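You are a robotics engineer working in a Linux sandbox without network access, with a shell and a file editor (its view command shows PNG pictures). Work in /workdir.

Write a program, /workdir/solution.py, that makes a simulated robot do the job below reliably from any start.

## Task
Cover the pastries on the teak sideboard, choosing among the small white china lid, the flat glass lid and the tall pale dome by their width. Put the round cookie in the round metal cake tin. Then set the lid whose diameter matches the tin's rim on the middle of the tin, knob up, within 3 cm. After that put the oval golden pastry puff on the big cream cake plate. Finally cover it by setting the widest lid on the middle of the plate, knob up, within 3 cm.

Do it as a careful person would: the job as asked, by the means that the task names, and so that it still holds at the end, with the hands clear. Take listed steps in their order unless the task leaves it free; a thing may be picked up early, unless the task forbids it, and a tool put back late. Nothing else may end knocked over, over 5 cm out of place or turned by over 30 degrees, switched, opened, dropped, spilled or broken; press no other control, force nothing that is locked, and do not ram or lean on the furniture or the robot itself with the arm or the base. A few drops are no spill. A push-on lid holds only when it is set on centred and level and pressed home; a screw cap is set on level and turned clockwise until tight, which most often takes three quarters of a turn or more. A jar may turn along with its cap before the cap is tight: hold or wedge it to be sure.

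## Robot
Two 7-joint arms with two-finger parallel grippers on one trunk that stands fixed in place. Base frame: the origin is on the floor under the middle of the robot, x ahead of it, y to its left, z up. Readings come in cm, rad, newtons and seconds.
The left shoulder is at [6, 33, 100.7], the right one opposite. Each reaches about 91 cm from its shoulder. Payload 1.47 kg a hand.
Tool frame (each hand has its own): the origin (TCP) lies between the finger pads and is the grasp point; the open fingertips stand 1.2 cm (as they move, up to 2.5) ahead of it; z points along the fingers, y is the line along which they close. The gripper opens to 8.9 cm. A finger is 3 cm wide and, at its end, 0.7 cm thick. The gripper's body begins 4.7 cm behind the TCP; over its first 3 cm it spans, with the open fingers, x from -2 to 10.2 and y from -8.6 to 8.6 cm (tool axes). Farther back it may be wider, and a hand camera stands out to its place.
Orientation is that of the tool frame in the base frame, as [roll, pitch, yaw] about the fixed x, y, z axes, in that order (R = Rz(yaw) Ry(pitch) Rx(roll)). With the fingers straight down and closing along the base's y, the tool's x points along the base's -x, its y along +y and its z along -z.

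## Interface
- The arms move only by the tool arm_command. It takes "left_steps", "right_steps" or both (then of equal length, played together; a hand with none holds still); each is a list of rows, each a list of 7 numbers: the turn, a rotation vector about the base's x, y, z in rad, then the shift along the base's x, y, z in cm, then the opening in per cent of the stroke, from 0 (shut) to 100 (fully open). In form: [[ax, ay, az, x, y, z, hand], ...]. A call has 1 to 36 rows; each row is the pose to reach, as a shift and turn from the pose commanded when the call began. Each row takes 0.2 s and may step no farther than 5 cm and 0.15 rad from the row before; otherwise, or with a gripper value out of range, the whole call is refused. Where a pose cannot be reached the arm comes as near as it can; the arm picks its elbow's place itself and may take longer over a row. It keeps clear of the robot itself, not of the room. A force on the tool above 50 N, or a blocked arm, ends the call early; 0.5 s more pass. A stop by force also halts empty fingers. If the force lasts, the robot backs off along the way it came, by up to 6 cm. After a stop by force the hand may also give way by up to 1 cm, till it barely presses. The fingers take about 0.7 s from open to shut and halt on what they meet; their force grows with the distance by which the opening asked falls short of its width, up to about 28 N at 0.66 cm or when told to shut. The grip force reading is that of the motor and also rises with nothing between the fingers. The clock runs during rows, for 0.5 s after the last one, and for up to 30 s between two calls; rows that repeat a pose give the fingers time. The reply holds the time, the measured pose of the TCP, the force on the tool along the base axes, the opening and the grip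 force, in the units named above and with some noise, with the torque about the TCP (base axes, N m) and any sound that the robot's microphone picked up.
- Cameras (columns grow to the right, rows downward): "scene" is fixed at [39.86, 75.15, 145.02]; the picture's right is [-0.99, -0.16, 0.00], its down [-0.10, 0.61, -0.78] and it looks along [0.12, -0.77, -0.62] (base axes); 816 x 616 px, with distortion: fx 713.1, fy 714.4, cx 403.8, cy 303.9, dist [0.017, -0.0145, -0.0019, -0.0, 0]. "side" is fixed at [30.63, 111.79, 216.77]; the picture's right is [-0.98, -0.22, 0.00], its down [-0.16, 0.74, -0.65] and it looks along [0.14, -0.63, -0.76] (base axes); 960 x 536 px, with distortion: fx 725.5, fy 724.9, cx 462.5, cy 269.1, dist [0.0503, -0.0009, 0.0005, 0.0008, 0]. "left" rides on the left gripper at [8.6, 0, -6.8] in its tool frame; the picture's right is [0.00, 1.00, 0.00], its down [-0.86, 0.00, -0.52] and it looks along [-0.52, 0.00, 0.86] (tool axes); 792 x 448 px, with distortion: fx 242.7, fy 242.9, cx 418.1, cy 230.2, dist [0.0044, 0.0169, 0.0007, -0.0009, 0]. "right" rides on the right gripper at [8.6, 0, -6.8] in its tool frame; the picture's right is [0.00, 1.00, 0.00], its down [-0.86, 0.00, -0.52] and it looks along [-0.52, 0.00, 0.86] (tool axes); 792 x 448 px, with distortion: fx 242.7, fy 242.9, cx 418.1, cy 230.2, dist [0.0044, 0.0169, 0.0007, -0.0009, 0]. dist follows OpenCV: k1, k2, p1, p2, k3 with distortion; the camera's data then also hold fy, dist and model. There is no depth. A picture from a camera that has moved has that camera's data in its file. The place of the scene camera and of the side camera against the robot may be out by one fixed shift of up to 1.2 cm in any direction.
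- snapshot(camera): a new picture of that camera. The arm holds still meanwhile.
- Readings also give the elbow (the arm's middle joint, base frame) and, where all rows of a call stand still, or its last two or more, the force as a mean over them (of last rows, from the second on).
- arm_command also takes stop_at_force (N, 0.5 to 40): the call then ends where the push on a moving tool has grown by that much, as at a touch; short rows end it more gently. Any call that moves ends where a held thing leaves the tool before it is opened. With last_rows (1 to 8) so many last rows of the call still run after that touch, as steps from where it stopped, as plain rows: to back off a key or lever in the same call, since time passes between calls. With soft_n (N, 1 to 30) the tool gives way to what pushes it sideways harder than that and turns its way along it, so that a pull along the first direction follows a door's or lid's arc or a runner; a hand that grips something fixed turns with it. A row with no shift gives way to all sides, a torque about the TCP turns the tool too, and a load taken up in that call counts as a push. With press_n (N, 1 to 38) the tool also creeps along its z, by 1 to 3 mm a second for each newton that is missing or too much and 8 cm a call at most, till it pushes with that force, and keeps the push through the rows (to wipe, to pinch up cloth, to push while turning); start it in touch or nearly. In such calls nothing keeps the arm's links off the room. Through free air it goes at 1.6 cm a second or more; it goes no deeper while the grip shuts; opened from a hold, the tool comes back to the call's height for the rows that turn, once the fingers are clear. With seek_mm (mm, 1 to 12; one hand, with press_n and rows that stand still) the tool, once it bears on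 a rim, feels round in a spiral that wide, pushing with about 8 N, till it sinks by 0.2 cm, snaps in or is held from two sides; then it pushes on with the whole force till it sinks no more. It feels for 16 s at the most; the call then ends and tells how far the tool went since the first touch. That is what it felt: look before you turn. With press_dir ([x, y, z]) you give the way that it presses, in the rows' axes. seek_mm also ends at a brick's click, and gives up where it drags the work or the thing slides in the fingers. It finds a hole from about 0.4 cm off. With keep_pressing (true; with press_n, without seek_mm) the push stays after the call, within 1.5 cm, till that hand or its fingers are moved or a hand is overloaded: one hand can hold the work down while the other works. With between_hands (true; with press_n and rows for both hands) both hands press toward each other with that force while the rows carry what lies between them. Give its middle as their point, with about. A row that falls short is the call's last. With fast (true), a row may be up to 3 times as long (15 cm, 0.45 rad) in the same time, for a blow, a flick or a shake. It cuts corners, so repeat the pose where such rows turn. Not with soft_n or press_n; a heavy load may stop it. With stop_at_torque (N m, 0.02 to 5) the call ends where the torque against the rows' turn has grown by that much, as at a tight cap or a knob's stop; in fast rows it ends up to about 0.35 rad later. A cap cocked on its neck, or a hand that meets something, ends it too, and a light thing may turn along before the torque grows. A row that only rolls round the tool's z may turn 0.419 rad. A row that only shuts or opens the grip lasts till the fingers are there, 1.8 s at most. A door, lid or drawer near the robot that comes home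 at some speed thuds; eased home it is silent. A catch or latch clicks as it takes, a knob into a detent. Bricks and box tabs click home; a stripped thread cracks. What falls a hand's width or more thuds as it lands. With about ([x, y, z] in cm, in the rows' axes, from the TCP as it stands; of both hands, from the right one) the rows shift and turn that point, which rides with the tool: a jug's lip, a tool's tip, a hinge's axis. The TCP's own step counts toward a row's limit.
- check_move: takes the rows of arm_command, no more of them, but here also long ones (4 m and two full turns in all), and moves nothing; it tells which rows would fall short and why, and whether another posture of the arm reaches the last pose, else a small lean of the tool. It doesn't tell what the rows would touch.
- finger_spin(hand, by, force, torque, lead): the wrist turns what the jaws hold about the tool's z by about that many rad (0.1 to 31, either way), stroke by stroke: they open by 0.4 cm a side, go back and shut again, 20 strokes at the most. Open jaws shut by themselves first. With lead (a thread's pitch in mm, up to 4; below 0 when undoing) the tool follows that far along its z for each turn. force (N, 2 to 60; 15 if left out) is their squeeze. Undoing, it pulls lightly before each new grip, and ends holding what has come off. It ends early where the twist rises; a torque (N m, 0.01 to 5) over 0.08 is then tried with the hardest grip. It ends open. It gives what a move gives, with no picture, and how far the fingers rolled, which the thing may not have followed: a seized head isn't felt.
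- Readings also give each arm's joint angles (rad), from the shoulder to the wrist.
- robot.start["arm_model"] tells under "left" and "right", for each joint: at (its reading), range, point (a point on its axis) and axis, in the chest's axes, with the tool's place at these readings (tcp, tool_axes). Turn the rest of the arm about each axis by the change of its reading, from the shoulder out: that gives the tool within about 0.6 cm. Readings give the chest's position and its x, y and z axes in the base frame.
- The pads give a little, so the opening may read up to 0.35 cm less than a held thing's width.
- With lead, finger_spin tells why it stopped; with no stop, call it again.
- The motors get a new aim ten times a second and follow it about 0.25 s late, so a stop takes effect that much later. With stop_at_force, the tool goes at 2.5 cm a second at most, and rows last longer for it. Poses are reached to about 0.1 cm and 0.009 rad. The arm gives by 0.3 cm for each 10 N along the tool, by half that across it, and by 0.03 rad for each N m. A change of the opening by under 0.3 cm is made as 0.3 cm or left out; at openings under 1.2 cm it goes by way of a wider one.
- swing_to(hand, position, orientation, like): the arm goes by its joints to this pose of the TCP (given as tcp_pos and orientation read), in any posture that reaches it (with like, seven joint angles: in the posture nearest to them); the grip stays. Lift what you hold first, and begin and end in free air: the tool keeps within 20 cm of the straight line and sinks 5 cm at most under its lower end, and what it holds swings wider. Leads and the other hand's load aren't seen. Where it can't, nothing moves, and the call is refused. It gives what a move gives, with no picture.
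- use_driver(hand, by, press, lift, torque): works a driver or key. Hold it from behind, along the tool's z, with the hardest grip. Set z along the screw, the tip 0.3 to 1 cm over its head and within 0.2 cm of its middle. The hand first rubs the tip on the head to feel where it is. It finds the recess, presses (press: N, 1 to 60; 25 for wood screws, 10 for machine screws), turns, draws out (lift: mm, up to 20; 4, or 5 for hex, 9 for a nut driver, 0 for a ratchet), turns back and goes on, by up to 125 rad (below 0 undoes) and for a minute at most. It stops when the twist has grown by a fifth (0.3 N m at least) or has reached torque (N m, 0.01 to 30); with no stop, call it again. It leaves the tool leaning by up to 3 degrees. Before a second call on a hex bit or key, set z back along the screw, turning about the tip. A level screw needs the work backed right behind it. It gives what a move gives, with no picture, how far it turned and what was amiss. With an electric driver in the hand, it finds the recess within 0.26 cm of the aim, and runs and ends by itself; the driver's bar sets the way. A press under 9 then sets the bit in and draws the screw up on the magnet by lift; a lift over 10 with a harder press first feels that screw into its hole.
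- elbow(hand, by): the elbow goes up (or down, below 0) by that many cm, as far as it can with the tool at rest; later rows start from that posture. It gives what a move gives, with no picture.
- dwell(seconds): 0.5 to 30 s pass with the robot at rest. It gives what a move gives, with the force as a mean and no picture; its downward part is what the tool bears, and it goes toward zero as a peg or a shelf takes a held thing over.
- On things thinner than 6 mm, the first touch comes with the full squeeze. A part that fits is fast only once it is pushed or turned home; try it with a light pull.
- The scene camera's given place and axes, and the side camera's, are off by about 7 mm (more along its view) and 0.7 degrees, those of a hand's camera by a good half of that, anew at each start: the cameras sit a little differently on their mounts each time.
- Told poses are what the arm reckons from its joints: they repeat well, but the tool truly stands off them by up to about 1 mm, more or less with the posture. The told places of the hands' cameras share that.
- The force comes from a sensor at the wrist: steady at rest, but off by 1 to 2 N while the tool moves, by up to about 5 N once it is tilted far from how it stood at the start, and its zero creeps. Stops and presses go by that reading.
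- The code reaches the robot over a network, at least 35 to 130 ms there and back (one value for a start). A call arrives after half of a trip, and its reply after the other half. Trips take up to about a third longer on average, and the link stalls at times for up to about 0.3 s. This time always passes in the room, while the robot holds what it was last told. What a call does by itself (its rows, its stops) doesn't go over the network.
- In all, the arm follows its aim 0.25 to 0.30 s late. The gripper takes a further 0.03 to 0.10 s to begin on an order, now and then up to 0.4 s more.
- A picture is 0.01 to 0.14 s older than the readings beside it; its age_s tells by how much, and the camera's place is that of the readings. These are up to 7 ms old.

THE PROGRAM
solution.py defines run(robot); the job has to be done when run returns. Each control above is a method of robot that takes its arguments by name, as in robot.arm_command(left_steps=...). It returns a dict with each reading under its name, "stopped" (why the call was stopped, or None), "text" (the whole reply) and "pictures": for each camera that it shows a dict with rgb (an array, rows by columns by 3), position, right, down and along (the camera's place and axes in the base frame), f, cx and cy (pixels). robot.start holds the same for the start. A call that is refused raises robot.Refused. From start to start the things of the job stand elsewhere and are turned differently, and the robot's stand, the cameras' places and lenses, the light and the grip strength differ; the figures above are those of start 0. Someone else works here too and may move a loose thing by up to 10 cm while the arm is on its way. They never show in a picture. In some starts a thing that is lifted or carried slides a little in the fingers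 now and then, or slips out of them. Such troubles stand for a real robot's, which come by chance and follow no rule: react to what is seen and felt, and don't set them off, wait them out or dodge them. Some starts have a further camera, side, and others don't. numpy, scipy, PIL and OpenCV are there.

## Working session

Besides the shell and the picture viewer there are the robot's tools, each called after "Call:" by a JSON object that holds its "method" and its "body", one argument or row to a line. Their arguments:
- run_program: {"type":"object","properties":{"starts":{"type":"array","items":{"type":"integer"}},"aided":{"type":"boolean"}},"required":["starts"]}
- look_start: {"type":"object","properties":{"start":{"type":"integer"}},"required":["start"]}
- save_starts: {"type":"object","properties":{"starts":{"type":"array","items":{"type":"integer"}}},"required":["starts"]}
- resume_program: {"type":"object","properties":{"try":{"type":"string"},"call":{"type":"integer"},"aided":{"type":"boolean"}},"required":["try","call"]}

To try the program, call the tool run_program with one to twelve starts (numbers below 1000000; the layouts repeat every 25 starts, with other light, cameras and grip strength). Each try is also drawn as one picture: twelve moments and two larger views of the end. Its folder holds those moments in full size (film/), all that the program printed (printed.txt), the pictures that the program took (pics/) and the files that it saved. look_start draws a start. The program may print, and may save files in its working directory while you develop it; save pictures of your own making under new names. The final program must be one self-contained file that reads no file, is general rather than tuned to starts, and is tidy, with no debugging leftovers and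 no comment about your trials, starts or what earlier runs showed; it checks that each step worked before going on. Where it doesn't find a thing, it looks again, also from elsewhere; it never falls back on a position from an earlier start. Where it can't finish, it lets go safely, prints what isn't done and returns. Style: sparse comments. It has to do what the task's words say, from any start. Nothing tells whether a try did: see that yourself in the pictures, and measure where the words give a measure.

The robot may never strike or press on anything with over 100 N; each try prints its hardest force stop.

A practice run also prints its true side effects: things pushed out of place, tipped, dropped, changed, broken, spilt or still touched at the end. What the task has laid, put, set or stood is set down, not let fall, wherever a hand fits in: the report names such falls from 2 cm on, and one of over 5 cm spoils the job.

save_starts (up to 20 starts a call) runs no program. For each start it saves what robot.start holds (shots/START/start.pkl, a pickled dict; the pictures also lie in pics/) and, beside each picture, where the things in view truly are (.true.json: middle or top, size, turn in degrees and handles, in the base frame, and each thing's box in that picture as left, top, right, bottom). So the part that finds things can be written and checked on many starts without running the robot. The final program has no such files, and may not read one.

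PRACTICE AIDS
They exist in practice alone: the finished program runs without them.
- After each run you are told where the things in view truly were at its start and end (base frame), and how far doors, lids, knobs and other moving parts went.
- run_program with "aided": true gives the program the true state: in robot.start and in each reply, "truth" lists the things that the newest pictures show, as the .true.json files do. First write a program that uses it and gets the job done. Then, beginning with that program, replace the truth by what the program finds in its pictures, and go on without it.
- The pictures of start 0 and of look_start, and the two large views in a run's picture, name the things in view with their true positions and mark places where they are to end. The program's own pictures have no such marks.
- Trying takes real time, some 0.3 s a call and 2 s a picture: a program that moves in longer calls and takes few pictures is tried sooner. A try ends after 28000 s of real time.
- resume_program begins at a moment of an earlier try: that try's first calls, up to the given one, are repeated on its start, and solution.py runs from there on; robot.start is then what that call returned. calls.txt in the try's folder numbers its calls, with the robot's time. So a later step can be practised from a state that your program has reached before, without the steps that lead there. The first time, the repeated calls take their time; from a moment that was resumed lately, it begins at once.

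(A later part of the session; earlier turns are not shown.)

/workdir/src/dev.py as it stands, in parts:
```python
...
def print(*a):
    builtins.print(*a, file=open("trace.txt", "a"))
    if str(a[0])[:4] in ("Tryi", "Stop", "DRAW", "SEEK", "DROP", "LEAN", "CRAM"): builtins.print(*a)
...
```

Call:
{"method": "run_program", "body": {
  "starts": [7210,7235,7260,7285,7310,7335,7360,7385,7219,7202,7212,7221]
}}

```text
start 7210: the program ran to its end; ended at 272 s after 218 calls; force stops 0; side effects: none; picture: runs/106_start7210/film.png
truly, at the start (base frame, cm): cashew cookie middle [28.6, -43.6, 83.4], turned 121.0 degrees; round cake tin middle [45.3, -38.2, 86.0], turned -135.0 degrees; glass pot lid middle [60.1, -51.6, 85.2], turned -135.0 degrees; curry puff middle [22.4, -50.3, 84.3], turned 108.0 degrees; cake plate middle [65.8, -23.3, 83.9], turned -135.0 degrees; cake dome middle [41.6, -61.3, 89.5], turned -135.0 degrees
truly, at the end (base frame, cm): cashew cookie middle [45.5, -38.7, 83.7], turned 120.0 degrees; round cake tin middle [45.3, -38.2, 86.0], turned -135.0 degrees; glass pot lid middle [45.6, -38.1, 91.2], turned 144.0 degrees; curry puff middle [66.2, -23.8, 85.1], turned -142.0 degrees; cake plate middle [65.8, -23.3, 83.9], turned -135.0 degrees; cake dome middle [66.1, -23.6, 90.5], turned -125.0 degrees; back blind slat middle [66.6, -56.4, 145.5], turned to 0.0 degrees (shut -2.0, open 70.0); back blind slat middle [72.1, -51.0, 145.5], turned to 0.0 degrees (shut -2.0, open 70.0)
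truly, parts that move: back blind slat turns from -2 (shut) to 70 (open) degrees: 0 at the start, 0 to 0 on the way, 0 at the end; back blind slat turns from -2 (shut) to 70 (open) degrees: 0 at the start, 0 to 0 on the way, 0 at the end; back blind slat turns from -2 (shut) to 70 (open) degrees: 0 at the start, 0 to 0 on the way, 0 at the end; back blind slat turns from -2 (shut) to 70 (open) degrees: 0 at the start, 0 to 0 on the way, 0 at the end; back blind slat turns from -2 (shut) to 70 (open) degrees: 0 at the start, 0 to 0 on the way, 0 at the end; back blind slat turns from -2 (shut) to 70 (open) degrees: 0 at the start, 0 to 0 on the way, 0 at the end; back blind slat turns from -2 (shut) to 70 (open) degrees: 0 at the start, 0 to 0 on the way, 0 at the end; back blind slat turns from -2 (shut) to 70 (open) degrees: 0 at the start, 0 to 0 on the way, 0 at the end
CRAMPED 506 of 27
CRAMPED 238 of 39
Trying again: the right arm did not keep to its way
SEEK dome

start 7235: the program ran to its end; ended at 377 s after 290 calls; force stops 0; side effects: none; picture: runs/106_start7235/film.png
truly, at the start (base frame, cm): cashew cookie middle [28.6, -43.6, 83.4], turned 121.0 degrees; round cake tin middle [45.3, -38.2, 86.0], turned -135.0 degrees; glass pot lid middle [60.1, -51.6, 85.2], turned -135.0 degrees; curry puff middle [22.4, -50.3, 84.3], turned 108.0 degrees; cake plate middle [65.8, -23.3, 83.9], turned -135.0 degrees; cake dome middle [41.6, -61.3, 89.5], turned -135.0 degrees; pink towel middle [0.3, -79.5, 117.3], its own corners [[15.6, -49.3, 103.7], [-31.0, -97.5, 104.9], [-7.7, -117.0, 113.3], [37.4, -71.7, 113.0]], 69% lying open; big black oven door middle [-3.1, -70.9, 103.1], turned to 0.0 degrees (shut 0.0, open 88.0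); big black oven middle [6.0, -85.1, 101.2], turned -135.0 degrees; back blind slat middle [34.2, -88.8, 145.5], turned to 0.0 degrees (shut -2.0, open 70.0); back blind slat middle [28.8, -94.2, 145.5], turned to 0.0 degrees (shut -2.0, open 70.0); back blind slat middle [39.6, -83.4, 145.5], turned to 0.0 degrees (shut -2.0, open 70.0); back blind slat middle [23.4, -99.7, 145.5], turned to 0.0 degrees (shut -2.0, open 70.0)
truly, at the end (base frame, cm): cashew cookie middle [45.0, -38.1, 83.7], turned 125.0 degrees; round cake tin middle [45.3, -38.2, 86.0], turned -135.0 degrees; glass pot lid middle [45.2, -38.0, 91.2], turned 141.0 degrees; curry puff middle [65.1, -23.5, 85.1], turned -121.0 degrees; cake plate middle [65.8, -23.3, 83.9], turned -135.0 degrees; cake dome middle [65.4, -23.6, 90.5], turned -81.0 degrees
truly, parts that move: big black oven door turns from 0 (shut) to 88 (open) degrees: 0 at the start, 0 to 0 on the way, 0 at the end; back blind slat turns from -2 (shut) to 70 (open) degrees: 0 at the start, 0 to 0 on the way, 0 at the end; back blind slat turns from -2 (shut) to 70 (open) degrees: 0 at the start, 0 to 0 on the way, 0 at the end; back blind slat turns from -2 (shut) to 70 (open) degrees: 0 at the start, 0 to 0 on the way, 0 at the end; back blind slat turns from -2 (shut) to 70 (open) degrees: 0 at the start, 0 to 0 on the way, 0 at the end; back blind slat turns from -2 (shut) to 70 (open) degrees: 0 at the start, 0 to 0 on the way, 0 at the end; back blind slat turns from -2 (shut) to 70 (open) degrees: 0 at the start, 0 to 0 on the way, 0 at the end; back blind slat turns from -2 (shut) to 70 (open) degrees: 0 at the start, 0 to 0 on the way, 0 at the end
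CRAMPED 822 of 22
Trying again: the puff slipped out

start 7260: the program ran to its end; ended at 238 s after 190 calls; force stops 0; side effects: none; picture: runs/106_start7260/film.png
truly, at the start (base frame, cm): cashew cookie middle [28.6, -43.6, 83.4], turned 121.0 degrees; round cake tin middle [45.3, -38.2, 86.0], turned -135.0 degrees; glass pot lid middle [60.1, -51.6, 85.2], turned -135.0 degrees; curry puff middle [22.4, -50.3, 84.3], turned 108.0 degrees; cake plate middle [65.8, -23.3, 83.9], turned -135.0 degrees; cake dome middle [41.6, -61.3, 89.5], turned -135.0 degrees; back blind slat middle [55.8, -67.2, 145.5], turned to 0.0 degrees (shut -2.0, open 70.0); back blind slat middle [61.2, -61.8, 145.5], turned to 0.0 degrees (shut -2.0, open 70.0)
truly, at the end (base frame, cm): cashew cookie middle [45.3, -38.0, 83.7], turned 121.0 degrees; round cake tin middle [45.3, -38.2, 86.0], turned -135.0 degrees; glass pot lid middle [45.2, -37.7, 91.2], turned -157.0 degrees; curry puff middle [65.7, -23.0, 85.1], turned -139.0 degrees; cake plate middle [65.8, -23.3, 83.9], turned -135.0 degrees; cake dome middle [66.0, -23.2, 90.5], turned -129.0 degrees; back blind slat middle [66.6, -56.4, 145.5], turned to -0.0 degrees (shut -2.0, open 70.0)
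truly, parts that move: back blind slat turns from -2 (shut) to 70 (open) degrees: 0 at the start, 0 to 0 on the way, 0 at the end; back blind slat turns from -2 (shut) to 70 (open) degrees: 0 at the start, 0 to 0 on the way, 0 at the end; big black oven door turns from 0 (shut) to 88 (open) degrees: 0 at the start, 0 to 0 on the way, 0 at the end; back blind slat turns from -2 (shut) to 70 (open) degrees: 0 at the start, 0 to 0 on the way, 0 at the end; back blind slat turns from -2 (shut) to 70 (open) degrees: 0 at the start, 0 to 0 on the way, -0 at the end; back blind slat turns from -2 (shut) to 70 (open) degrees: 0 at the start, 0 to 0 on the way, 0 at the end; back blind slat turns from -2 (shut) to 70 (open) degrees: 0 at the start, 0 to 0 on the way, 0 at the end; back blind slat turns from -2 (shut) to 70 (open) degrees: 0 at the start, 0 to 0 on the way, 0 at the end
SEEK dome
SEEK puff
Trying again: the right arm did not keep to its way
SEEK dome

start 7285: the program ran to its end; ended at 283 s after 206 calls; force stops 0; side effects: none; picture: runs/106_start7285/film.png
truly, at the start (base frame, cm): cashew cookie middle [28.6, -43.6, 83.4], turned 121.0 degrees; round cake tin middle [45.3, -38.2, 86.0], turned -135.0 degrees; glass pot lid middle [60.1, -51.6, 85.2], turned -135.0 degrees; curry puff middle [22.3, -50.3, 84.3], turned 108.0 degrees; cake plate middle [65.8, -23.3, 83.9], turned -135.0 degrees; cake dome middle [41.6, -61.3, 89.5], turned -135.0 degrees; china mug lid middle [70.0, -3.5, 84.5], turned -135.0 degrees; back blind slat middle [55.8, -67.2, 145.5], turned to 0.0 degrees (shut -2.0, open 70.0); back blind slat middle [50.4, -72.6, 145.5], turned to 0.0 degrees (shut -2.0, open 70.0); back blind slat middle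 [61.2, -61.8, 145.5], turned to 0.0 degrees (shut -2.0, open 70.0)
truly, at the end (base frame, cm): cashew cookie middle [45.3, -38.0, 83.7], turned 121.0 degrees; round cake tin middle [45.3, -38.2, 86.0], turned -135.0 degrees; glass pot lid middle [45.4, -38.0, 91.2], turned 155.0 degrees; curry puff middle [65.7, -23.6, 85.1], turned -146.0 degrees; cake plate middle [65.8, -23.3, 83.9], turned -135.0 degrees; cake dome middle [65.8, -23.6, 90.5], turned -104.0 degrees; china mug lid middle [70.0, -3.5, 84.5], turned -135.0 degrees
truly, parts that move: back blind slat turns from -2 (shut) to 70 (open) degrees: 0 at the start, 0 to 0 on the way, 0 at the end; back blind slat turns from -2 (shut) to 70 (open) degrees: 0 at the start, 0 to 0 on the way, 0 at the end; back blind slat turns from -2 (shut) to 70 (open) degrees: 0 at the start, 0 to 0 on the way, 0 at the end; back blind slat turns from -2 (shut) to 70 (open) degrees: 0 at the start, 0 to 0 on the way, 0 at the end; back blind slat turns from -2 (shut) to 70 (open) degrees: 0 at the start, 0 to 0 on the way, 0 at the end; back blind slat turns from -2 (shut) to 70 (open) degrees: 0 at the start, 0 to 0 on the way, 0 at the end; back blind slat turns from -2 (shut) to 70 (open) degrees: 0 at the start, 0 to 0 on the way, 0 at the end; back blind slat turns from -2 (shut) to 70 (open) degrees: 0 at the start, 0 to 0 on the way, 0 at the end
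Trying again: it found no way there; nothing moved
SEEK puff
Trying again: the right arm did not keep to its way
SEEK puff

start 7310: the program ran to its end; ended at 265 s after 199 calls; force stops 0; side effects: none; picture: runs/106_start7310/film.png
truly, at the start (base frame, cm): cashew cookie middle [28.6, -43.6, 83.4], turned 121.0 degrees; round cake tin middle [45.3, -38.2, 86.0], turned -135.0 degrees; glass pot lid middle [60.1, -51.6, 85.2], turned -135.0 degrees; curry puff middle [22.4, -50.3, 84.3], turned 108.0 degrees; cake plate middle [65.8, -23.3, 83.9], turned -135.0 degrees; cake dome middle [41.6, -61.3, 89.5], turned -135.0 degrees; china mug lid middle [70.0, -3.5, 84.5], turned -135.0 degrees; drinking glass middle [82.0, -4.2, 88.8], turned -135.0 degrees; back blind slat middle [61.2, -61.8, 145.5], turned to 0.0 degrees (shut -2.0, open 70.0); back blind slat middle [55.8, -67.2, 145.5], turned to 0.0 degrees (shut -2.0, open 70.0); back blind slat middle [66.6, -56.4, 145.5], turned to 0.0 degrees (shut -2.0, open 70.0); back blind slat middle [50.4, -72.6, 145.5], turned to 0.0 degrees (shut -2.0, open 70.0)
truly, at the end (base frame, cm): cashew cookie middle [45.2, -38.2, 83.7], turned 123.0 degrees; round cake tin middle [45.3, -38.2, 86.0], turned -135.0 degrees; glass pot lid middle [45.3, -38.2, 91.2], turned 147.0 degrees; cake plate middle [65.8, -23.3, 83.9], turned -135.0 degrees; cake dome middle [65.9, -23.5, 90.5], turned -61.0 degrees
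truly, parts that move: back blind slat turns from -2 (shut) to 70 (open) degrees: 0 at the start, 0 to 0 on the way, 0 at the end; back blind slat turns from -2 (shut) to 70 (open) degrees: 0 at the start, 0 to 0 on the way, 0 at the end; back blind slat turns from -2 (shut) to 70 (open) degrees: 0 at the start, 0 to 0 on the way, 0 at the end; back blind slat turns from -2 (shut) to 70 (open) degrees: 0 at the start, 0 to 0 on the way, 0 at the end; back blind slat turns from -2 (shut) to 70 (open) degrees: 0 at the start, 0 to 0 on the way, 0 at the end; back blind slat turns from -2 (shut) to 70 (open) degrees: 0 at the start, 0 to 0 on the way, 0 at the end; back blind slat turns from -2 (shut) to 70 (open) degrees: 0 at the start, 0 to 0 on the way, 0 at the end; back blind slat turns from -2 (shut) to 70 (open) degrees: 0 at the start, 0 to 0 on the way, 0 at the end
CRAMPED 1197 of 29

start 7335: the program ran to its end; ended at 237 s after 185 calls; force stops 0; side effects: none; picture: runs/106_start7335/film.png
truly, at the start (base frame, cm): cashew cookie middle [28.6, -43.6, 83.4], turned 121.0 degrees; round cake tin middle [45.3, -38.2, 86.0], turned -135.0 degrees; glass pot lid middle [60.1, -51.6, 85.2], turned -135.0 degrees; curry puff middle [22.4, -50.3, 84.3], turned 108.0 degrees; cake plate middle [65.8, -23.3, 83.9], turned -135.0 degrees; cake dome middle [41.6, -61.3, 89.5], turned -135.0 degrees; china mug lid middle [70.0, -3.5, 84.5], turned -135.0 degrees; back blind slat middle [55.8, -67.2, 145.5], turned to 0.0 degrees (shut -2.0, open 70.0); back blind slat middle [50.4, -72.6, 145.5], turned to 0.0 degrees (shut -2.0, open 70.0); back blind slat middle [61.2, -61.8, 145.5], turned to 0.0 degrees (shut -2.0, open 70.0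); back blind slat middle [45.0, -78.0, 145.5], turned to 0.0 degrees (shut -2.0, open 70.0)
truly, at the end (base frame, cm): cashew cookie middle [45.3, -38.5, 83.7], turned 121.0 degrees; round cake tin middle [45.3, -38.2, 86.0], turned -135.0 degrees; glass pot lid middle [45.3, -38.4, 91.2], turned -179.0 degrees; curry puff middle [65.8, -23.7, 85.1], turned -129.0 degrees; cake plate middle [65.8, -23.3, 83.9], turned -135.0 degrees; cake dome middle [65.9, -23.6, 90.5], turned -131.0 degrees
truly, parts that move: back blind slat turns from -2 (shut) to 70 (open) degrees: 0 at the start, 0 to 0 on the way, 0 at the end; back blind slat turns from -2 (shut) to 70 (open) degrees: 0 at the start, 0 to 0 on the way, 0 at the end; back blind slat turns from -2 (shut) to 70 (open) degrees: 0 at the start, 0 to 0 on the way, 0 at the end; back blind slat turns from -2 (shut) to 70 (open) degrees: 0 at the start, 0 to 0 on the way, 0 at the end; back blind slat turns from -2 (shut) to 70 (open) degrees: 0 at the start, 0 to 0 on the way, 0 at the end; back blind slat turns from -2 (shut) to 70 (open) degrees: 0 at the start, 0 to 0 on the way, -0 at the end; back blind slat turns from -2 (shut) to 70 (open) degrees: 0 at the start, 0 to 0 on the way, 0 at the end; back blind slat turns from -2 (shut) to 70 (open) degrees: 0 at the start, 0 to 0 on the way, 0 at the end
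Trying again: the right arm did not keep to its way
SEEK dome

start 7360: the program ran to its end; ended at 285 s after 223 calls; force stops 0; side effects: none; picture: runs/106_start7360/film.png
truly, at the start (base frame, cm): cashew cookie middle [28.6, -43.6, 83.4], turned 121.0 degrees; round cake tin middle [45.3, -38.2, 86.0], turned -135.0 degrees; glass pot lid middle [60.1, -51.6, 85.2], turned -135.0 degrees; curry puff middle [22.4, -50.3, 84.3], turned 108.0 degrees; cake plate middle [65.8, -23.3, 83.9], turned -135.0 degrees; cake dome middle [41.6, -61.3, 89.5], turned -135.0 degrees; back blind slat middle [55.8, -67.2, 145.5], turned to 0.0 degrees (shut -2.0, open 70.0); back blind slat middle [61.2, -61.8, 145.5], turned to 0.0 degrees (shut -2.0, open 70.0); back blind slat middle [50.4, -72.6, 145.5], turned to 0.0 degrees (shut -2.0, open 70.0); back blind slat middle [66.6, -56.4, 145.5], turned to 0.0 degrees (shut -2.0, open 70.0); china mug lid middle [70.0, -3.5, 84.5], turned -135.0 degrees; back blind slat middle [45.0, -78.0, 145.5], turned to 0.0 degrees (shut -2.0, open 70.0)
truly, at the end (base frame, cm): cashew cookie middle [45.0, -38.0, 83.7], turned 122.0 degrees; round cake tin middle [45.3, -38.2, 86.0], turned -135.0 degrees; glass pot lid middle [45.1, -38.2, 91.2], turned 145.0 degrees; curry puff middle [65.2, -23.6, 85.1], turned -141.0 degrees; cake plate middle [65.8, -23.3, 83.9], turned -135.0 degrees; cake dome middle [65.3, -23.6, 90.5], turned -79.0 degrees
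truly, parts that move: back blind slat turns from -2 (shut) to 70 (open) degrees: 0 at the start, 0 to 0 on the way, 0 at the end; back blind slat turns from -2 (shut) to 70 (open) degrees: 0 at the start, 0 to 0 on the way, 0 at the end; back blind slat turns from -2 (shut) to 70 (open) degrees: 0 at the start, 0 to 0 on the way, 0 at the end; back blind slat turns from -2 (shut) to 70 (open) degrees: 0 at the start, 0 to 0 on the way, 0 at the end; back blind slat turns from -2 (shut) to 70 (open) degrees: 0 at the start, 0 to 0 on the way, 0 at the end; back blind slat turns from -2 (shut) to 70 (open) degrees: 0 at the start, 0 to 0 on the way, 0 at the end; back blind slat turns from -2 (shut) to 70 (open) degrees: 0 at the start, 0 to 0 on the way, 0 at the end; back blind slat turns from -2 (shut) to 70 (open) degrees: 0 at the start, 0 to 0 on the way, 0 at the end
CRAMPED 533 of 29

start 7385: the program ran to its end; ended at 299 s after 215 calls; force stops 0; side effects: none; picture: runs/106_start7385/film.png
truly, at the start (base frame, cm): cashew cookie middle [28.6, -43.6, 83.4], turned 121.0 degrees; round cake tin middle [45.3, -38.2, 86.0], turned -135.0 degrees; glass pot lid middle [60.1, -51.6, 85.2], turned -135.0 degrees; curry puff middle [22.3, -50.3, 84.3], turned 108.0 degrees; cake plate middle [65.8, -23.3, 83.9], turned -135.0 degrees; cake dome middle [41.6, -61.3, 89.5], turned -135.0 degrees
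truly, at the end (base frame, cm): cashew cookie middle [45.6, -38.2, 83.7], turned 121.0 degrees; round cake tin middle [45.3, -38.2, 86.0], turned -135.0 degrees; glass pot lid middle [45.6, -37.8, 91.2], turned 172.0 degrees; curry puff middle [66.0, -23.3, 85.1], turned 116.0 degrees; cake plate middle [65.8, -23.3, 83.9], turned -135.0 degrees; cake dome middle [66.0, -23.3, 90.5], turned -128.0 degrees
truly, parts that move: back blind slat turns from -2 (shut) to 70 (open) degrees: 0 at the start, 0 to 0 on the way, 0 at the end; back blind slat turns from -2 (shut) to 70 (open) degrees: 0 at the start, 0 to 0 on the way, -0 at the end; back blind slat turns from -2 (shut) to 70 (open) degrees: 0 at the start, 0 to 0 on the way, 0 at the end; back blind slat turns from -2 (shut) to 70 (open) degrees: 0 at the start, 0 to 0 on the way, 0 at the end; back blind slat turns from -2 (shut) to 70 (open) degrees: 0 at the start, 0 to 0 on the way, 0 at the end; back blind slat turns from -2 (shut) to 70 (open) degrees: 0 at the start, 0 to 0 on the way, 0 at the end; back blind slat turns from -2 (shut) to 70 (open) degrees: 0 at the start, 0 to 0 on the way, 0 at the end; back blind slat turns from -2 (shut) to 70 (open) degrees: 0 at the start, 0 to 0 on the way, 0 at the end
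Trying again: it found no way there; nothing moved
SEEK puff
Trying again: it found no way there; nothing moved
SEEK puff

start 7219: the program ran to its end; ended at 194 s after 141 calls; force stops 0; side effects: none; picture: runs/106_start7219/film.png
truly, at the start (base frame, cm): cashew cookie middle [65.7, -14.2, 83.4], turned 70.0 degrees; round cake tin middle [69.0, 0.0, 86.0], turned -90.0 degrees; glass pot lid middle [89.0, 1.0, 85.2], turned -90.0 degrees; curry puff middle [64.0, -25.0, 84.3], turned -90.0 degrees; cake plate middle [73.0, 25.0, 83.9], turned -90.0 degrees; cake dome middle [82.7, -19.0, 89.5], turned -90.0 degrees; big black oven door middle [58.0, -57.3, 103.1], turned to 0.0 degrees (shut 0.0, open 88.0)
truly, at the end (base frame, cm): cashew cookie middle [69.1, 0.1, 83.7], turned 85.0 degrees; round cake tin middle [69.0, 0.0, 86.0], turned -90.0 degrees; glass pot lid middle [68.9, 0.1, 91.2], turned -90.0 degrees; curry puff middle [73.1, 24.8, 85.1], turned -90.0 degrees; cake plate middle [73.0, 25.0, 83.9], turned -90.0 degrees; cake dome middle [72.8, 24.7, 90.5], turned -3.0 degrees
truly, parts that move: big black oven door turns from 0 (shut) to 88 (open) degrees: 0 at the start, 0 to 0 on the way, 0 at the end; teak sideboard eighth door turns from 0 (shut) to 100 (open) degrees: 0 at the start, 0 to 0 on the way, 0 at the end

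start 7202: the program ran to its end; ended at 185 s after 135 calls; force stops 0; side effects: none; picture: runs/106_start7202/film.png
truly, at the start (base frame, cm): cashew cookie middle [59.6, -13.8, 83.4], turned 41.0 degrees; round cake tin middle [64.0, 0.0, 86.0], turned -90.0 degrees; glass pot lid middle [84.0, 1.0, 85.2], turned -90.0 degrees; curry puff middle [57.9, -24.6, 84.3], turned -164.0 degrees; cake plate middle [68.0, 25.0, 83.9], turned -90.0 degrees; cake dome middle [77.7, -19.0, 89.5], turned -90.0 degrees; big black oven door middle [53.0, -57.4, 103.1], turned to 0.0 degrees (shut 0.0, open 88.0)
truly, at the end (base frame, cm): cashew cookie middle [63.9, -0.2, 83.7], turned 40.0 degrees; round cake tin middle [64.0, 0.0, 86.0], turned -90.0 degrees; glass pot lid middle [63.9, -0.3, 91.2], turned -90.0 degrees; cake plate middle [68.0, 25.0, 83.9], turned -90.0 degrees; cake dome middle [67.9, 24.8, 90.5], turned -90.0 degrees; big black oven door middle [53.0, -57.4, 103.1], turned to 0.0 degrees (shut 0.0, open 88.0); pink towel middle [61.4, -61.0, 117.3], its own corners [[50.9, -28.8, 103.7], [52.0, -95.9, 104.9], [82.2, -93.3, 113.3], [82.1, -29.3, 113.0]], 69% lying open; back blind slat middle [92.0, 2.2, 145.5], turned to 0.0 degrees (shut -2.0, open 70.0); back blind slat middle [92.0, 9.9, 145.5], turned to -0.0 degrees (shut -2.0, open 70.0)
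truly, parts that move: big black oven door turns from 0 (shut) to 88 (open) degrees: 0 at the start, 0 to 0 on the way, 0 at the end; back blind slat turns from -2 (shut) to 70 (open) degrees: 0 at the start, 0 to 0 on the way, 0 at the end; back blind slat turns from -2 (shut) to 70 (open) degrees: 0 at the start, 0 to 0 on the way, -0 at the end; teak sideboard eighth door turns from 0 (shut) to 100 (open) degrees: 0 at the start, 0 to 0 on the way, 0 at the end

start 7212: the program ran to its end; ended at 232 s after 167 calls; force stops 0; side effects: none; picture: runs/106_start7212/film.png
truly, at the start (base frame, cm): cashew cookie middle [55.9, -22.0, 83.4], turned -104.0 degrees; round cake tin middle [59.0, -5.0, 86.0], turned -90.0 degrees; glass pot lid middle [79.0, -4.0, 85.2], turned -90.0 degrees; curry puff middle [49.3, -25.7, 84.3], turned -80.0 degrees; cake plate middle [63.0, 20.0, 83.9], turned -90.0 degrees; cake dome middle [72.7, -24.0, 89.5], turned -90.0 degrees; china mug lid middle [52.0, 37.0, 84.5], turned -90.0 degrees
truly, at the end (base frame, cm): cashew cookie middle [59.2, -4.7, 83.7], turned -37.0 degrees; round cake tin middle [59.0, -5.0, 86.0], turned -90.0 degrees; glass pot lid middle [59.2, -4.9, 91.2], turned -111.0 degrees; curry puff middle [63.6, 19.9, 85.1], turned -19.0 degrees; cake plate middle [63.0, 20.0, 83.9], turned -90.0 degrees; cake dome middle [63.5, 19.8, 90.5], turned -61.0 degrees; china mug lid middle [52.0, 37.0, 84.5], turned -90.0 degrees; drinking glass middle [61.0, 45.0, 88.8], turned -90.0 degrees; back blind slat middle [87.0, -2.8, 145.5], turned to 0.0 degrees (shut -2.0, open 70.0); back blind slat middle [87.0, 4.9, 145.5], turned to 0.0 degrees (shut -2.0, open 70.0)
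truly, parts that move: big black oven door turns from 0 (shut) to 88 (open) degrees: 0 at the start, 0 to 0 on the way, 0 at the end; back blind slat turns from -2 (shut) to 70 (open) degrees: 0 at the start, 0 to 0 on the way, 0 at the end; back blind slat turns from -2 (shut) to 70 (open) degrees: 0 at the start, 0 to 0 on the way, 0 at the end; teak sideboard eighth door turns from 0 (shut) to 100 (open) degrees: 0 at the start, 0 to 0 on the way, 0 at the end; back blind slat turns from -2 (shut) to 70 (open) degrees: 0 at the start, 0 to 0 on the way, 0 at the end; back blind slat turns from -2 (shut) to 70 (open) degrees: 0 at the start, 0 to 0 on the way, 0 at the end; back blind slat turns from -2 (shut) to 70 (open) degrees: 0 at the start, 0 to 0 on the way, 0 at the end; back blind slat turns from -2 (shut) to 70 (open) degrees: 0 at the start, 0 to 0 on the way, 0 at the end
Trying again: the glass lid slipped out

start 7221: the program ran to its end; ended at 226 s after 160 calls; force stops 0; side effects: curry puff broken; picture: runs/106_start7221/film.png
truly, at the start (base frame, cm): cashew cookie middle [52.6, -20.1, 83.4], turned -178.0 degrees; round cake tin middle [54.0, -5.0, 86.0], turned -90.0 degrees; glass pot lid middle [74.0, -4.0, 85.2], turned -90.0 degrees; curry puff middle [51.7, -30.4, 84.3], turned 166.0 degrees; cake plate middle [58.0, 20.0, 83.9], turned -90.0 degrees; cake dome middle [67.7, -24.0, 89.5], turned -90.0 degrees; china mug lid middle [47.0, 37.0, 84.5], turned -90.0 degrees
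truly, at the end (base frame, cm): cashew cookie middle [54.0, -2.2, 83.7], turned 180.0 degrees; round cake tin middle [53.9, -2.0, 86.0], turned -90.0 degrees; glass pot lid middle [53.9, -1.9, 91.2], turned -89.0 degrees; cake plate middle [58.0, 20.0, 83.9], turned -90.0 degrees; cake dome middle [58.2, 19.8, 90.5], turned -93.0 degrees; big black oven door middle [43.0, -62.4, 103.1], turned to 0.0 degrees (shut 0.0, open 88.0); pink towel middle [51.4, -66.0, 117.3], its own corners [[40.9, -33.8, 103.7], [42.0, -100.9, 104.9], [72.2, -98.2, 113.3], [72.1, -34.3, 113.0]], 69% lying open; back blind slat middle [82.0, -2.8, 145.5], turned to 0.0 degrees (shut -2.0, open 70.0); back blind slat middle [82.0, 4.9, 145.5], turned to 0.0 degrees (shut -2.0, open 70.0)
truly, parts that move: big black oven door turns from 0 (shut) to 88 (open) degrees: 0 at the start, 0 to 0 on the way, 0 at the end; back blind slat turns from -2 (shut) to 70 (open) degrees: 0 at the start, 0 to 0 on the way, 0 at the end; back blind slat turns from -2 (shut) to 70 (open) degrees: 0 at the start, 0 to 0 on the way, 0 at the end; teak sideboard eighth door turns from 0 (shut) to 100 (open) degrees: 0 at the start, 0 to 0 on the way, 0 at the end
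Trying again: the glass lid slipped out
```

```bash
cd /workdir && awk '/CHOSE puff/{f=1} /CHOSE dome/{f=0} f' runs/106_start7221/trace.txt | grep -v "FIT \(tin\|plate\|dome\|china\|glass\|cookie\)" | sed 's/aside \[[^]]*\] //; s/ V \[.*//; s/(left hand): the force.*now l/TOUCH/; s/  */ /g; s/ \[[^]]*\] CLEAR.*//' | cut -c1-170; grep -B3 "PLAN puff" runs/106_start7221/trace.txt | head -12 | cut -c1-200
```

```text
CHOSE puff l60!
PLAN puff right cost 82.5 hd -62 tilt 50 roll 2 swing 24 shy 0.0 short 0.2 span 5.7 skew -50
PLAN binds s1:0.8@3/b10 s15:0.8@2/b5 miss 0.04 @ 14 of 17
PLAN puff left cost 59.6 hd -20 tilt 32 roll -11 swing 31 shy 0.0 short 0.1 span 4.0 skew -8
PLAN binds s1:0.1@3/b15 miss 0.02 @ 14 of 17
PLAN puff right cost 81.0 hd -54 tilt 52 roll 1 swing 20 shy 0.0 short 0.1 span 5.4 skew -43
PLAN binds s1:0.5@3/b10 miss 0.04 @ 14 of 16
PLAN puff left cost 55.0 hd -14 tilt 29 roll -14 swing 12 shy 0.0 short 0.2 span 3.9 skew -2
PLAN binds s1:0.0@3/b15 miss 0.02 @ 14 of 17
CHOSE puff l55!
#78 122.6 r n14 [ 26.69 -34.74 113.81] [-0. 19. -1.] F[0.0, 0.3, -0.3] gap 5.6 0.0N
#79 128.5 l n22 [ 49.58 -25.08 95.63] [-14. 29. -13.] F[0.6, 0.9, 0.4] gap 5.52 0.2N
 FIT puff v1 #82 0.89 (was 0.88) [ 51.64 -30.53 83. ] yaw -14 lean [0. 0.] moved 0.2 cpu 0.0
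recheck 20 of 55
#83 133.4 l n3 [ 50.5 -29.18 89.27] [-14. 28. -13.] F[0.7, 0.3, 0.4] gap 5.52 0.1N
 FIT puff v1 #84 0.90 (was 0.90) [ 51.68 -30.57 83. ] yaw -14 lean [0. 0.] moved 0.1 cpu 0.0
recheck 22 of 55
#85 135.8 l n7 [ 51.29 -29.76 86.74] [-14. 29. -14.] F[-0.5, 2.6, 0.2] gap 5.48 0.0N in row 7 TOUCHi
 FIT puff v1 #88 0.86 (was 0.84) [ 51.67 -30.53 83. ] yaw -13 lean [0. 0.] moved 0.0 cpu 0.0
#89 138.7 l n1 [ 51.33 -29.87 86.65] [-14. 29. -14.] F[0.9, 0.6, 0.5] gap 4.0 0.2N
#90 140.4 l n1 [ 51.26 -29.82 86.71] [-14. 29. -14.] F[0.9, 0.7, 0.6] gap 3.4 4.7N in row 1 (left hand): the held thing left the tool; the commanded pose is now the measu
#91 141.5 l n1 [ 51.26 -29.82 86.71] [-14. 29. -14.] F[0.8, 0.6, 0.5] gap 4.08 0.1N
#92 143.0 l n1 [ 51.25 -29.82 86.73] [-14. 29. -14.] F[0.8, 0.6, 0.7] gap 3.28 10.2N
#93 144.1 l n2 [ 51.33 -29.95 87.49] [-14. 29. -14.] F[0.7, 0.7, -0.1] gap 3.28 9.3N
#94 144.9 l n1 [ 51.36 -29.85 87.64] [-14. 29. -13.] F[0.9, 0.7, -0.1] gap 3.28 9.6N
#95 147.5 l n10 [ 47.01 -19.74 87.71] [-14. 28. -3.] F[0.8, 0.7, 0.0] gap 3.28 9.4N
#96 148.6 l n2 [ 47.04 -19.75 88.31] [-14. 28. -3.] F[0.8, 0.7, 0.1] gap 3.28 9.1N
#97 150.8 l n8 [ 47.03 -19.76 86.96] [-14. 28. -3.] F[0.7, 1.0, -0.1] gap 3.28 9.1N
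#98 152.5 l n21 [ 46.97 -19.77 86.88] [-14. 28. -3.] F[0.7, 0.8, 0.8] gap 3.28 9.2N in row 6 TOUCHi
#99 153.5 l n1 [ 46.96 -19.77 86.87] [-14. 28. -3.] F[0.6, 0.8, 0.5] gap 4.8 0.1N
#100 154.7 l n3 [ 44.72 -18.36 96.11] [-14. 28. -3.] F[1.0, 0.6, 0.1] gap 4.8 0.0N
 FIT puff v3 #103 1.51 (was 1.39) [ 47.39 -20.56 83. ] yaw -11 lean [0. 0.] moved 0.4 cpu 0.6
 FIT puff v1 #103 0.86 (was 0.85) [ 47.39 -20.51 83. ] yaw -11 lean [0. 0.] moved 0.0 cpu 0.0
PLAN puff left cost 9.8 hd -10 tilt 17 roll -3 swing 41 shy 0.0 short 0.1 span 3.8 skew 1
CHOSE puff l10
#104 158.2 l n3 [ 45.16 -19.25 95.82] [ -3. 17. -10.] F[0.6, 0.6, 0.2] gap 5.4 0.1N
 FIT puff v1 #107 0.86 (was 0.84) [ 47.39 -20.51 83. ] yaw -12 lean [0. 0.] moved 0.1 cpu 0.0
recheck 6 of 10
#108 162.9 l n2 [ 46.32 -20.13 88.99] [ -3. 18. -10.] F[0.4, 0.6, 0.5] gap 5.4 0.1N
 FIT puff v1 #109 0.83 (was 0.82) [ 47.36 -20.51 83. ] yaw -11 lean [0. 0.] moved 0.0 cpu 0.0
recheck 6 of 10
#110 165.0 l n7 [ 46.9 -20.31 86. ] [ -3. 17. -10.] F[0.3, 0.4, 0.0] gap 5.4 0.0N
 FIT puff v1 #113 0.55 (was 0.51) [ 47.35 -20.53 83. ] yaw -10 lean [0. 0.] moved 0.0 cpu 0.0
#114 167.3 l n1 [ 46.89 -20.31 86.04] [ -3. 17. -10.] F[0.3, 0.4, 0.1] gap 3.88 0.1N
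#115 168.3 l n1 [ 46.89 -20.31 86.05] [ -3. 17. -10.] F[0.3, 0.4, 0.4] gap 3.4 4.3N
#116 169.3 l n1 [ 46.89 -20.32 86.05] [ -3. 17. -10.] F[0.3, 0.5, 0.0] gap 4.04 0.0N
#117 170.9 l n1 [ 46.87 -20.34 86.1 ] [ -3. 17. -10.] F[0.3, 0.4, 0.2] gap 3.2 8.6N
#118 172.2 l n3 [ 46.84 -20.35 87.11] [ -3. 18. -10.] F[0.5, 0.5, -0.3] gap 3.2 8.2N
#119 173.8 l n5 [ 48.4 -20.05 88.62] [ -3. 17. -10.] F[0.4, 0.8, -0.5] gap 3.2 8.3N
#120 178.8 l n22 [58.1 19.37 89.48] [-3. 17. 88.] F[-0.7, 1.1, -0.8] gap 3.16 7.3N
#124 180.3 l n2 [58.07 19.33 89. ] [-3. 17. 88.] F[-0.6, 0.9, -0.7] gap 3.16 8.2N
#125 182.5 l n8 [58.07 19.34 87.6 ] [-3. 17. 88.] F[-0.6, 0.9, -0.9] gap 3.16 7.7N
#126 185.4 l n21 [58.09 19.32 86.98] [-3. 17. 88.] F[-0.4, 0.6, -0.1] gap 3.16 7.5N in row 12 TOUCH
#127 186.4 l n1 [58.09 19.32 86.97] [-3. 17. 88.] F[-0.5, 0.6, -0.5] gap 4.8 0.0N
#128 187.7 l n3 [57.73 17.85 96.79] [-3. 17. 88.] F[-0.6, 0.4, -0.9] gap 4.8 0.1N
 FIT puff v3 #131 1.06 (was 1.05) [58.38 20.04 84.1 ] yaw 86 lean [0. 0.] moved 0.3 cpu 0.5
 FIT puff v1 #131 0.67 (was 0.67) [58.35 20.05 84.1 ] yaw 87 lean [0. 0.] moved 0.0 cpu 0.0
PLAN dome left cost 2.0 hd -18 tilt 47 roll 0 swing -0 shy 0.0 short 0.0 span 2.4 skew -18
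   FIT plate v3 #77 1.45 (was 1.44) [57.97 19.84 83.  ] yaw 0 lean [0. 0.] moved 0.3  cpu 0.0
   FIT china lid v3 #77 1.66 (was 1.57) [46.96 36.87 83.  ] yaw 0 lean [0. 0.] moved 0.6  cpu 0.0
   FIT dome v3 #77 1.47 (was 1.46) [ 67.77 -23.97  83.  ] yaw 0 lean [0. 0.] moved 0.3  cpu 0.1
PLAN puff right cost 91.9 hd -53 tilt 51 roll -0 swing 52 shy 0.0 short 1.0 aside [0.14 0.02] span 5.3 skew -42 V [-0.2  5.  -0.1  9.7] H [-0.  6. 10. 10. 10. 10.  7.  7.  2.  2.] cpu 0.32
PLAN    binds s1:0.6@3/b10 miss 0.02 @ 3 of 20
PLAN puff left cost 65.6 hd -23 tilt 35 roll -9 swing 43 shy 0.0 short 0.2 aside [-0.09  1.55] span 4.1 skew -11 V [-0.2  5.  -0.1  9.7] H [-0.  6. 10. 10. 10. 10.  7.  7.  2.  2.] cpu 0.41
PLAN    binds s1:0.1@3/b15 miss 0.05 @ 19 of 20
PLAN puff right cost 86.0 hd -52 tilt 50 roll -1 swing 51 shy 0.0 short 0.0 aside [ 0.02 -0.43] span 5.3 skew -41 V [-0.2  5.  -0.1  9.7] H [-0.  6. 10. 10. 10. 10.  7.  7.  2.  2.] cpu 1.14
PLAN    binds s1:0.6@2/b10 miss 0.02 @ 2 of 19
PLAN puff left cost 59.9 hd -14 tilt 28 roll -14 swing 21 shy 0.0 short 0.3 aside [1.75 1.64] span 3.9 skew -2 V [-0.2  5.  -0.1  9.7] H [-0.  6. 10. 10. 10. 10.  7.  7.  2.  2.] cpu 1.18
PLAN    binds s1:0.0@2/b15 miss 0.05 @ 17 of 20
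CHOSE puff l60!
```

```bash
cd /workdir && for r in runs/106_start7{210,260,285,335,385}; do echo == $r; grep -B3 "^Trying again: \(the right\|it found\)" $r/trace.txt | sed 's/  */ /g; s/ F\[[^]]*\]//' | cut -c1-200; done; for r in runs/106_start7{210,235,310,360}; do echo == $r; grep -B14 "^CRAMPED" $r/trace.txt | grep -v FIT | sed 's/  */ /g; s/ F\[[^]]*\]//; s/ V \[.*//' | cut -c1-170 | grep -v "left cost\|binds"; done
```

```text
== runs/106_start7210
#174 225.8 SWING [ 70.85 -8.12 108.18] q [-2.08 -0.89 1.69 1.22 -1.85 -0.83 -0.38] dq [-0.01 -0.01 -0. -0.01 -0. -0.01 0.01] None
#175 226.9 SWING [ 71.17 -4.65 117.9 ] q [-1.84 -0.81 1.55 1.39 -1.67 -0.53 -0.12] dq [-0. 0.02 0.03 -0.01 -0.04 0.02 0.02] None
#176 228.5 SWING [ 69.34 -5.79 127.62] q [-1.66 -0.27 1.92 1.6 -1.83 0.21 0. ] dq [-0.06 0.52 0.55 0.03 -0.43 0.49 -0.11] None
Trying again: the right arm did not keep to its way
== runs/106_start7260
#146 192.4 SWING [ 70.11 -6.48 111.31] q [-2.02 -1. 1.46 1.19 -1.72 -0.92 0.62] dq [-0.01 -0.01 -0.02 -0.01 0.02 -0.02 -0. ] None
#147 193.6 SWING [ 69.01 -2.6 122.24] q [-1.76 -0.92 1.35 1.39 -1.57 -0.61 0.77] dq [-0. 0. -0. 0.01 0.01 -0. -0.01] None
#148 195.1 SWING [ 66.03 -3.54 131.94] q [-1.39 -0.55 1.42 1.57 -1.71 -0.04 0.91] dq [ 0.12 0.3 0.21 0. -0.3 0.3 -0.02] None
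Trying again: the right arm did not keep to its way
== runs/106_start7285
#119 167.2 SWING [ 57.74 -46.99 110.84] q [-1.54 -0.7 1.04 2.21 -1.97 -0.13 0.52] dq [ 0.01 0. -0.01 0.02 0.09 0. -0.1 ] None
#120 168.4 SWING [ 50.04 -45.18 103.03] q [-1.52 -0.75 0.98 2.29 -2.24 -0.46 0.28] dq [-0.02 -0.02 -0. 0.01 0.06 -0.02 -0.06] None
#121 169.6 SWING [ 39.3 -43.37 97.65] q [-1.45 -0.75 0.91 2.38 -2.53 -0.75 0.04] dq [ 0.01 -0.01 -0.01 0.01 0.01 0.01 -0.01] None
Trying again: it found no way there; nothing moved
--
#139 199.7 SWING [ 40.77 -50.22 126.7 ] q [-1.18 -0.72 0.81 1.97 -0.53 1.3 1.66] dq [ 0.01 0.01 -0. -0. -0.01 0.01 0. ] None
#140 200.8 SWING [ 45.16 -52.66 131.02] q [-1.22 -0.72 0.83 2.05 -0.85 0.99 1.55] dq [ 0.07 0.06 -0.02 -0.01 -0.07 0.05 0.05] None
#141 202.1 SWING [ 51.13 -50.89 137.26] q [-1.25 -0.7 0.81 2.03 -1.24 0.68 1.45] dq [ 0.14 0.11 -0.03 -0.02 -0.16 0.13 0.07] None
Trying again: the right arm did not keep to its way
== runs/106_start7335
#141 189.8 SWING [ 69.51 -6.46 112.99] q [-1.98 -0.99 1.42 1.22 -1.72 -0.91 0.55] dq [-0. -0.02 -0.02 0. 0.03 -0.02 -0.01] None
#142 190.9 SWING [ 67.65 -2.63 124.99] q [-1.71 -0.9 1.29 1.39 -1.59 -0.61 0.72] dq [-0. 0.01 0. -0. -0.01 0. 0.01] None
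#143 192.7 SWING [ 63.76 -4.17 135.78] q [-1.12 -0.33 1.36 1.62 -1.83 0.18 0.74] dq [ 0.32 0.51 0.23 0.04 -0.41 0.51 -0.13] None
Trying again: the right arm did not keep to its way
== runs/106_start7385
#114 161.8 SWING [ 65.7 -38.81 110.31] q [-1.57 -0.52 1.34 2.09 -1.86 0.12 0.86] dq [ 0.01 0.02 -0. 0. -0.02 0.01 0. ] None
#115 163.8 SWING [ 59.06 -46.5 109.57] q [-1.57 -0.56 1.08 2.14 -2.06 -0.19 0.48] dq [ 0.02 0.01 -0.03 0.03 0.11 0.01 -0.13] None
#116 165.9 SWING [ 45.58 -44.55 99.61] q [-1.55 -0.67 0.99 2.27 -2.42 -0.65 0.19] dq [-0.02 -0.01 -0. 0. 0.04 -0.01 -0.04] None
Trying again: it found no way there; nothing moved
--
#138 200.9 SWING [ 57.36 -46.87 121.89] q [-1.32 -0.68 0.82 2.19 -1.85 0.03 0.62] dq [ 0.05 0.03 -0.02 0.01 0.01 0.04 -0.04] None
#139 202.4 SWING [ 52.75 -44.84 109.43] q [-1.42 -0.73 0.86 2.27 -2.11 -0.38 0.32] dq [-0.02 -0.02 0. 0.01 0.06 -0.01 -0.05] None
#140 203.6 SWING [ 41.98 -43.4 99.73] q [-1.44 -0.72 0.87 2.34 -2.46 -0.72 0.08] dq [ 0. -0.01 -0.01 0.01 0.01 0. -0.01] None
Trying again: it found no way there; nothing moved
== runs/106_start7210
#43 63.6 SWING [ 50.63 -33.08 112.48] q [-0.56 -0.3 0.55 1.91 -0.03 1.3 0.79] dq [ 0.03 0. -0.02 0.01 -0.01 -0.01 0.01] None
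PLAN glass lid right cost 187.2 hd -6 tilt 36 roll 0 swing 97 shy 0.1 short 1.1 aside [-3.21 0.6 ] span 3.5 skew -6
PLAN glass lid right cost 26.9 hd -27 tilt 42 roll 0 swing -42 shy 0.0 short 0.0 aside [ 1.97 -2.54] span 3.5 skew -27
CHOSE glass lid r27
#44 68.2 r n9 [ 58.28 -52.41 96.78] [ -0. 42. -27.] gap 5.95 0.1N [-0.81 -0.01 0.39 2.38 -0.58 0.06 0.62] CLEAR 4.0 s2 b32
CRAMPED 506 of 27
--
PLAN glass lid right cost 45.8 hd -54 tilt 44 roll 0 swing -25 shy 0.2 short 0.0 aside [-0.08 -2.89] span 3.5 skew -54
PLAN glass lid right cost 39.4 hd -43 tilt 46 roll 0 swing -28 shy 0.0 short 0.3 aside [3.4 1.51] span 3.5 skew -43
CHOSE glass lid r39
#51 75.2 r n4 [ 60.15 -46.95 96.5 ] [ -0. 46. -43.] gap 5.95 0.0N [-0.9 0.02 0.7 2.25 -1.23 0.42 1.59] CLEAR 6.0 s3 b36
CRAMPED 238 of 39
== runs/106_start7235
#39 57.0 SWING [ 67.71 -28.95 120.23] q [-1.74 -0.76 1.19 1.83 -1.53 -0.55 0.97] dq [-0.01 0. 0. -0.01 -0.02 -0.01 0.02] None
#40 58.3 SWING [ 66.18 -31.91 134.38] q [-1.46 -0.66 1.04 1.87 -1.16 -0.08 0.91] dq [ 0.01 0.01 -0. -0.01 -0.03 0. 0.02] None
#41 59.6 SWING [ 61.1 -39.45 136.16] q [-1.2 -0.58 0.9 1.9 -0.74 0.38 0.83] dq [ 0.01 0.01 -0. -0. -0.01 0. 0. ] None
#42 60.9 SWING [ 55.95 -42.11 125.71] q [-0.93 -0.49 0.74 1.94 -0.35 0.84 0.77] dq [ 0.02 0. -0.01 0. -0.01 -0. 0.01] None
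#43 62.2 SWING [ 48.73 -33.98 112.8 ] q [-0.71 -0.41 0.63 1.96 0.06 1.31 0.69] dq [-0.03 -0.01 0.02 0. 0.01 0. -0.01] None
PLAN glass lid right cost 22.3 hd -48 tilt 47 roll 0 swing -39 shy 0.1 short 0.2 aside [ 0.12 -0.26] span 3.5 skew -48
CHOSE glass lid r22
#44 64.9 r n8 [ 56.63 -48.04 96.47] [ -0. 47. -49.] gap 5.88 0.1N [-1.2 -0.14 0.95 2.36 -1.12 0.38 1.62] CLEAR 7.2 s3 b39
CRAMPED 822 of 22
== runs/106_start7310
#41 62.3 SWING [ 61.49 -37.61 133.38] q [-1.11 -0.56 0.87 1.97 -0.8 0.34 0.87] dq [ 0. -0. -0. 0. 0. -0. 0.] None
#42 63.6 SWING [ 56.28 -40.3 123.95] q [-0.81 -0.48 0.68 2.01 -0.43 0.78 0.83] dq [ 0.02 0. -0.01 0. -0.01 -0. 0. ] None
#43 64.8 SWING [ 48.59 -33.52 111.37] q [-0.55 -0.42 0.54 2.05 -0.02 1.22 0.79] dq [-0.02 -0.01 0.01 0. 0.01 -0. -0.01] None
PLAN glass lid right cost 29.4 hd -52 tilt 52 roll 0 swing -44 shy 0.1 short 0.2 aside [-1.77 -2.16] span 3.5 skew -52
CHOSE glass lid r29
#44 68.1 r n9 [ 54.78 -49.5 95.89] [ 0. 52. -52.] gap 5.96 0.2N [-1.35 -0.23 1.08 2.42 -1.33 0.34 1.89] CLEAR 7.1 s3 b39
CRAMPED 1197 of 29
== runs/106_start7360
#63 86.4 SWING [ 61.18 -39.49 132.39] q [-1.12 -0.53 0.88 1.95 -0.8 0.44 0.74] dq [ 0.01 0. -0. 0. -0.02 0. 0.01] None
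#64 87.7 SWING [ 55.29 -41.24 123.29] q [-0.84 -0.47 0.71 1.98 -0.4 0.87 0.77] dq [ 0.02 0.01 -0.01 -0. -0.02 0. 0.02] None
#65 88.9 SWING [ 47.37 -33.31 111.95] q [-0.61 -0.43 0.56 2.01 0.04 1.31 0.77] dq [-0.01 -0.01 0.01 0. 0.01 -0. -0.01] None
PLAN glass lid right cost 29.1 hd -48 tilt 50 roll 0 swing -29 shy 0.2 short 0.1 aside [1.2 3.49] span 3.5 skew -48
CHOSE glass lid r29
#66 92.2 r n8 [ 57.53 -44.08 96.13] [ -0. 50. -48.] gap 5.92 0.1N [-0.98 -0.09 0.88 2.35 -1.28 0.52 1.82] CLEAR 7.2 s3 b39
CRAMPED 533 of 29
```

```bash
cd /workdir && cat > solution.py <<'E'
def run(robot):
    s = robot.start
    print("|".join(l for l in s["text"].splitlines() if not l.startswith(("right_", "chest", "left_joint", "left_elbow"))))
E
```

```text
(no output)
```

Call:
{"method": "resume_program", "body": {
  "try": "106_start7221",
  "call": 89
}}

```text
start 7221: the program ran to its end; ended at 139 s after 0 calls; force stops 0; side effects: none; picture: runs/107_start7221/film.png
truly, at the start (base frame, cm): cashew cookie middle [52.6, -20.1, 83.4], turned -178.0 degrees; round cake tin middle [54.0, -5.0, 86.0], turned -90.0 degrees; glass pot lid middle [74.0, -4.0, 85.2], turned -90.0 degrees; curry puff middle [51.7, -30.4, 84.3], turned 166.0 degrees; cake plate middle [58.0, 20.0, 83.9], turned -90.0 degrees; cake dome middle [67.7, -24.0, 89.5], turned -90.0 degrees; china mug lid middle [47.0, 37.0, 84.5], turned -90.0 degrees
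truly, at the end (base frame, cm): cashew cookie middle [54.0, -2.2, 83.7], turned 180.0 degrees; round cake tin middle [53.9, -2.0, 86.0], turned -90.0 degrees; glass pot lid middle [53.9, -1.9, 91.2], turned -89.0 degrees; curry puff middle [51.7, -30.5, 84.3], turned 165.0 degrees; cake plate middle [58.0, 20.0, 83.9], turned -90.0 degrees; cake dome middle [67.7, -24.0, 89.5], turned -90.0 degrees; big black oven door middle [43.0, -62.4, 103.1], turned to 0.0 degrees (shut 0.0, open 88.0); pink towel middle [51.4, -66.0, 117.3], its own corners [[40.9, -33.8, 103.7], [42.0, -100.9, 104.9], [72.2, -98.2, 113.3], [72.1, -34.3, 113.0]], 69% lying open; teak sideboard eighth door middle [42.0, -17.1, 45.7], turned to 0.0 degrees (shut 0.0, open 100.0)
truly, parts that move: big black oven door turns from 0 (shut) to 88 (open) degrees: 0 at the start, 0 to 0 on the way, 0 at the end; back blind slat turns from -2 (shut) to 70 (open) degrees: 0 at the start, 0 to 0 on the way, 0 at the end; back blind slat turns from -2 (shut) to 70 (open) degrees: 0 at the start, 0 to 0 on the way, 0 at the end; teak sideboard eighth door turns from 0 (shut) to 100 (open) degrees: 0 at the start, 0 to 0 on the way, 0 at the end
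time: 138.7|left_tcp_pos: [51.3, -29.89, 86.68]|left_orientation: [2.897, -0.503, -0.239]|left_force: [0.9, 0.6, 0.5]|left_mean force: [0.61, 0.71, 0.32]|left_ft_torque: [-0.05, 0.12, -0.08]|left_finger_gap: 4.0|left_finger_force: 0.0|left joints allow a turn about the tool's z of: [4.189, -2.793]
```

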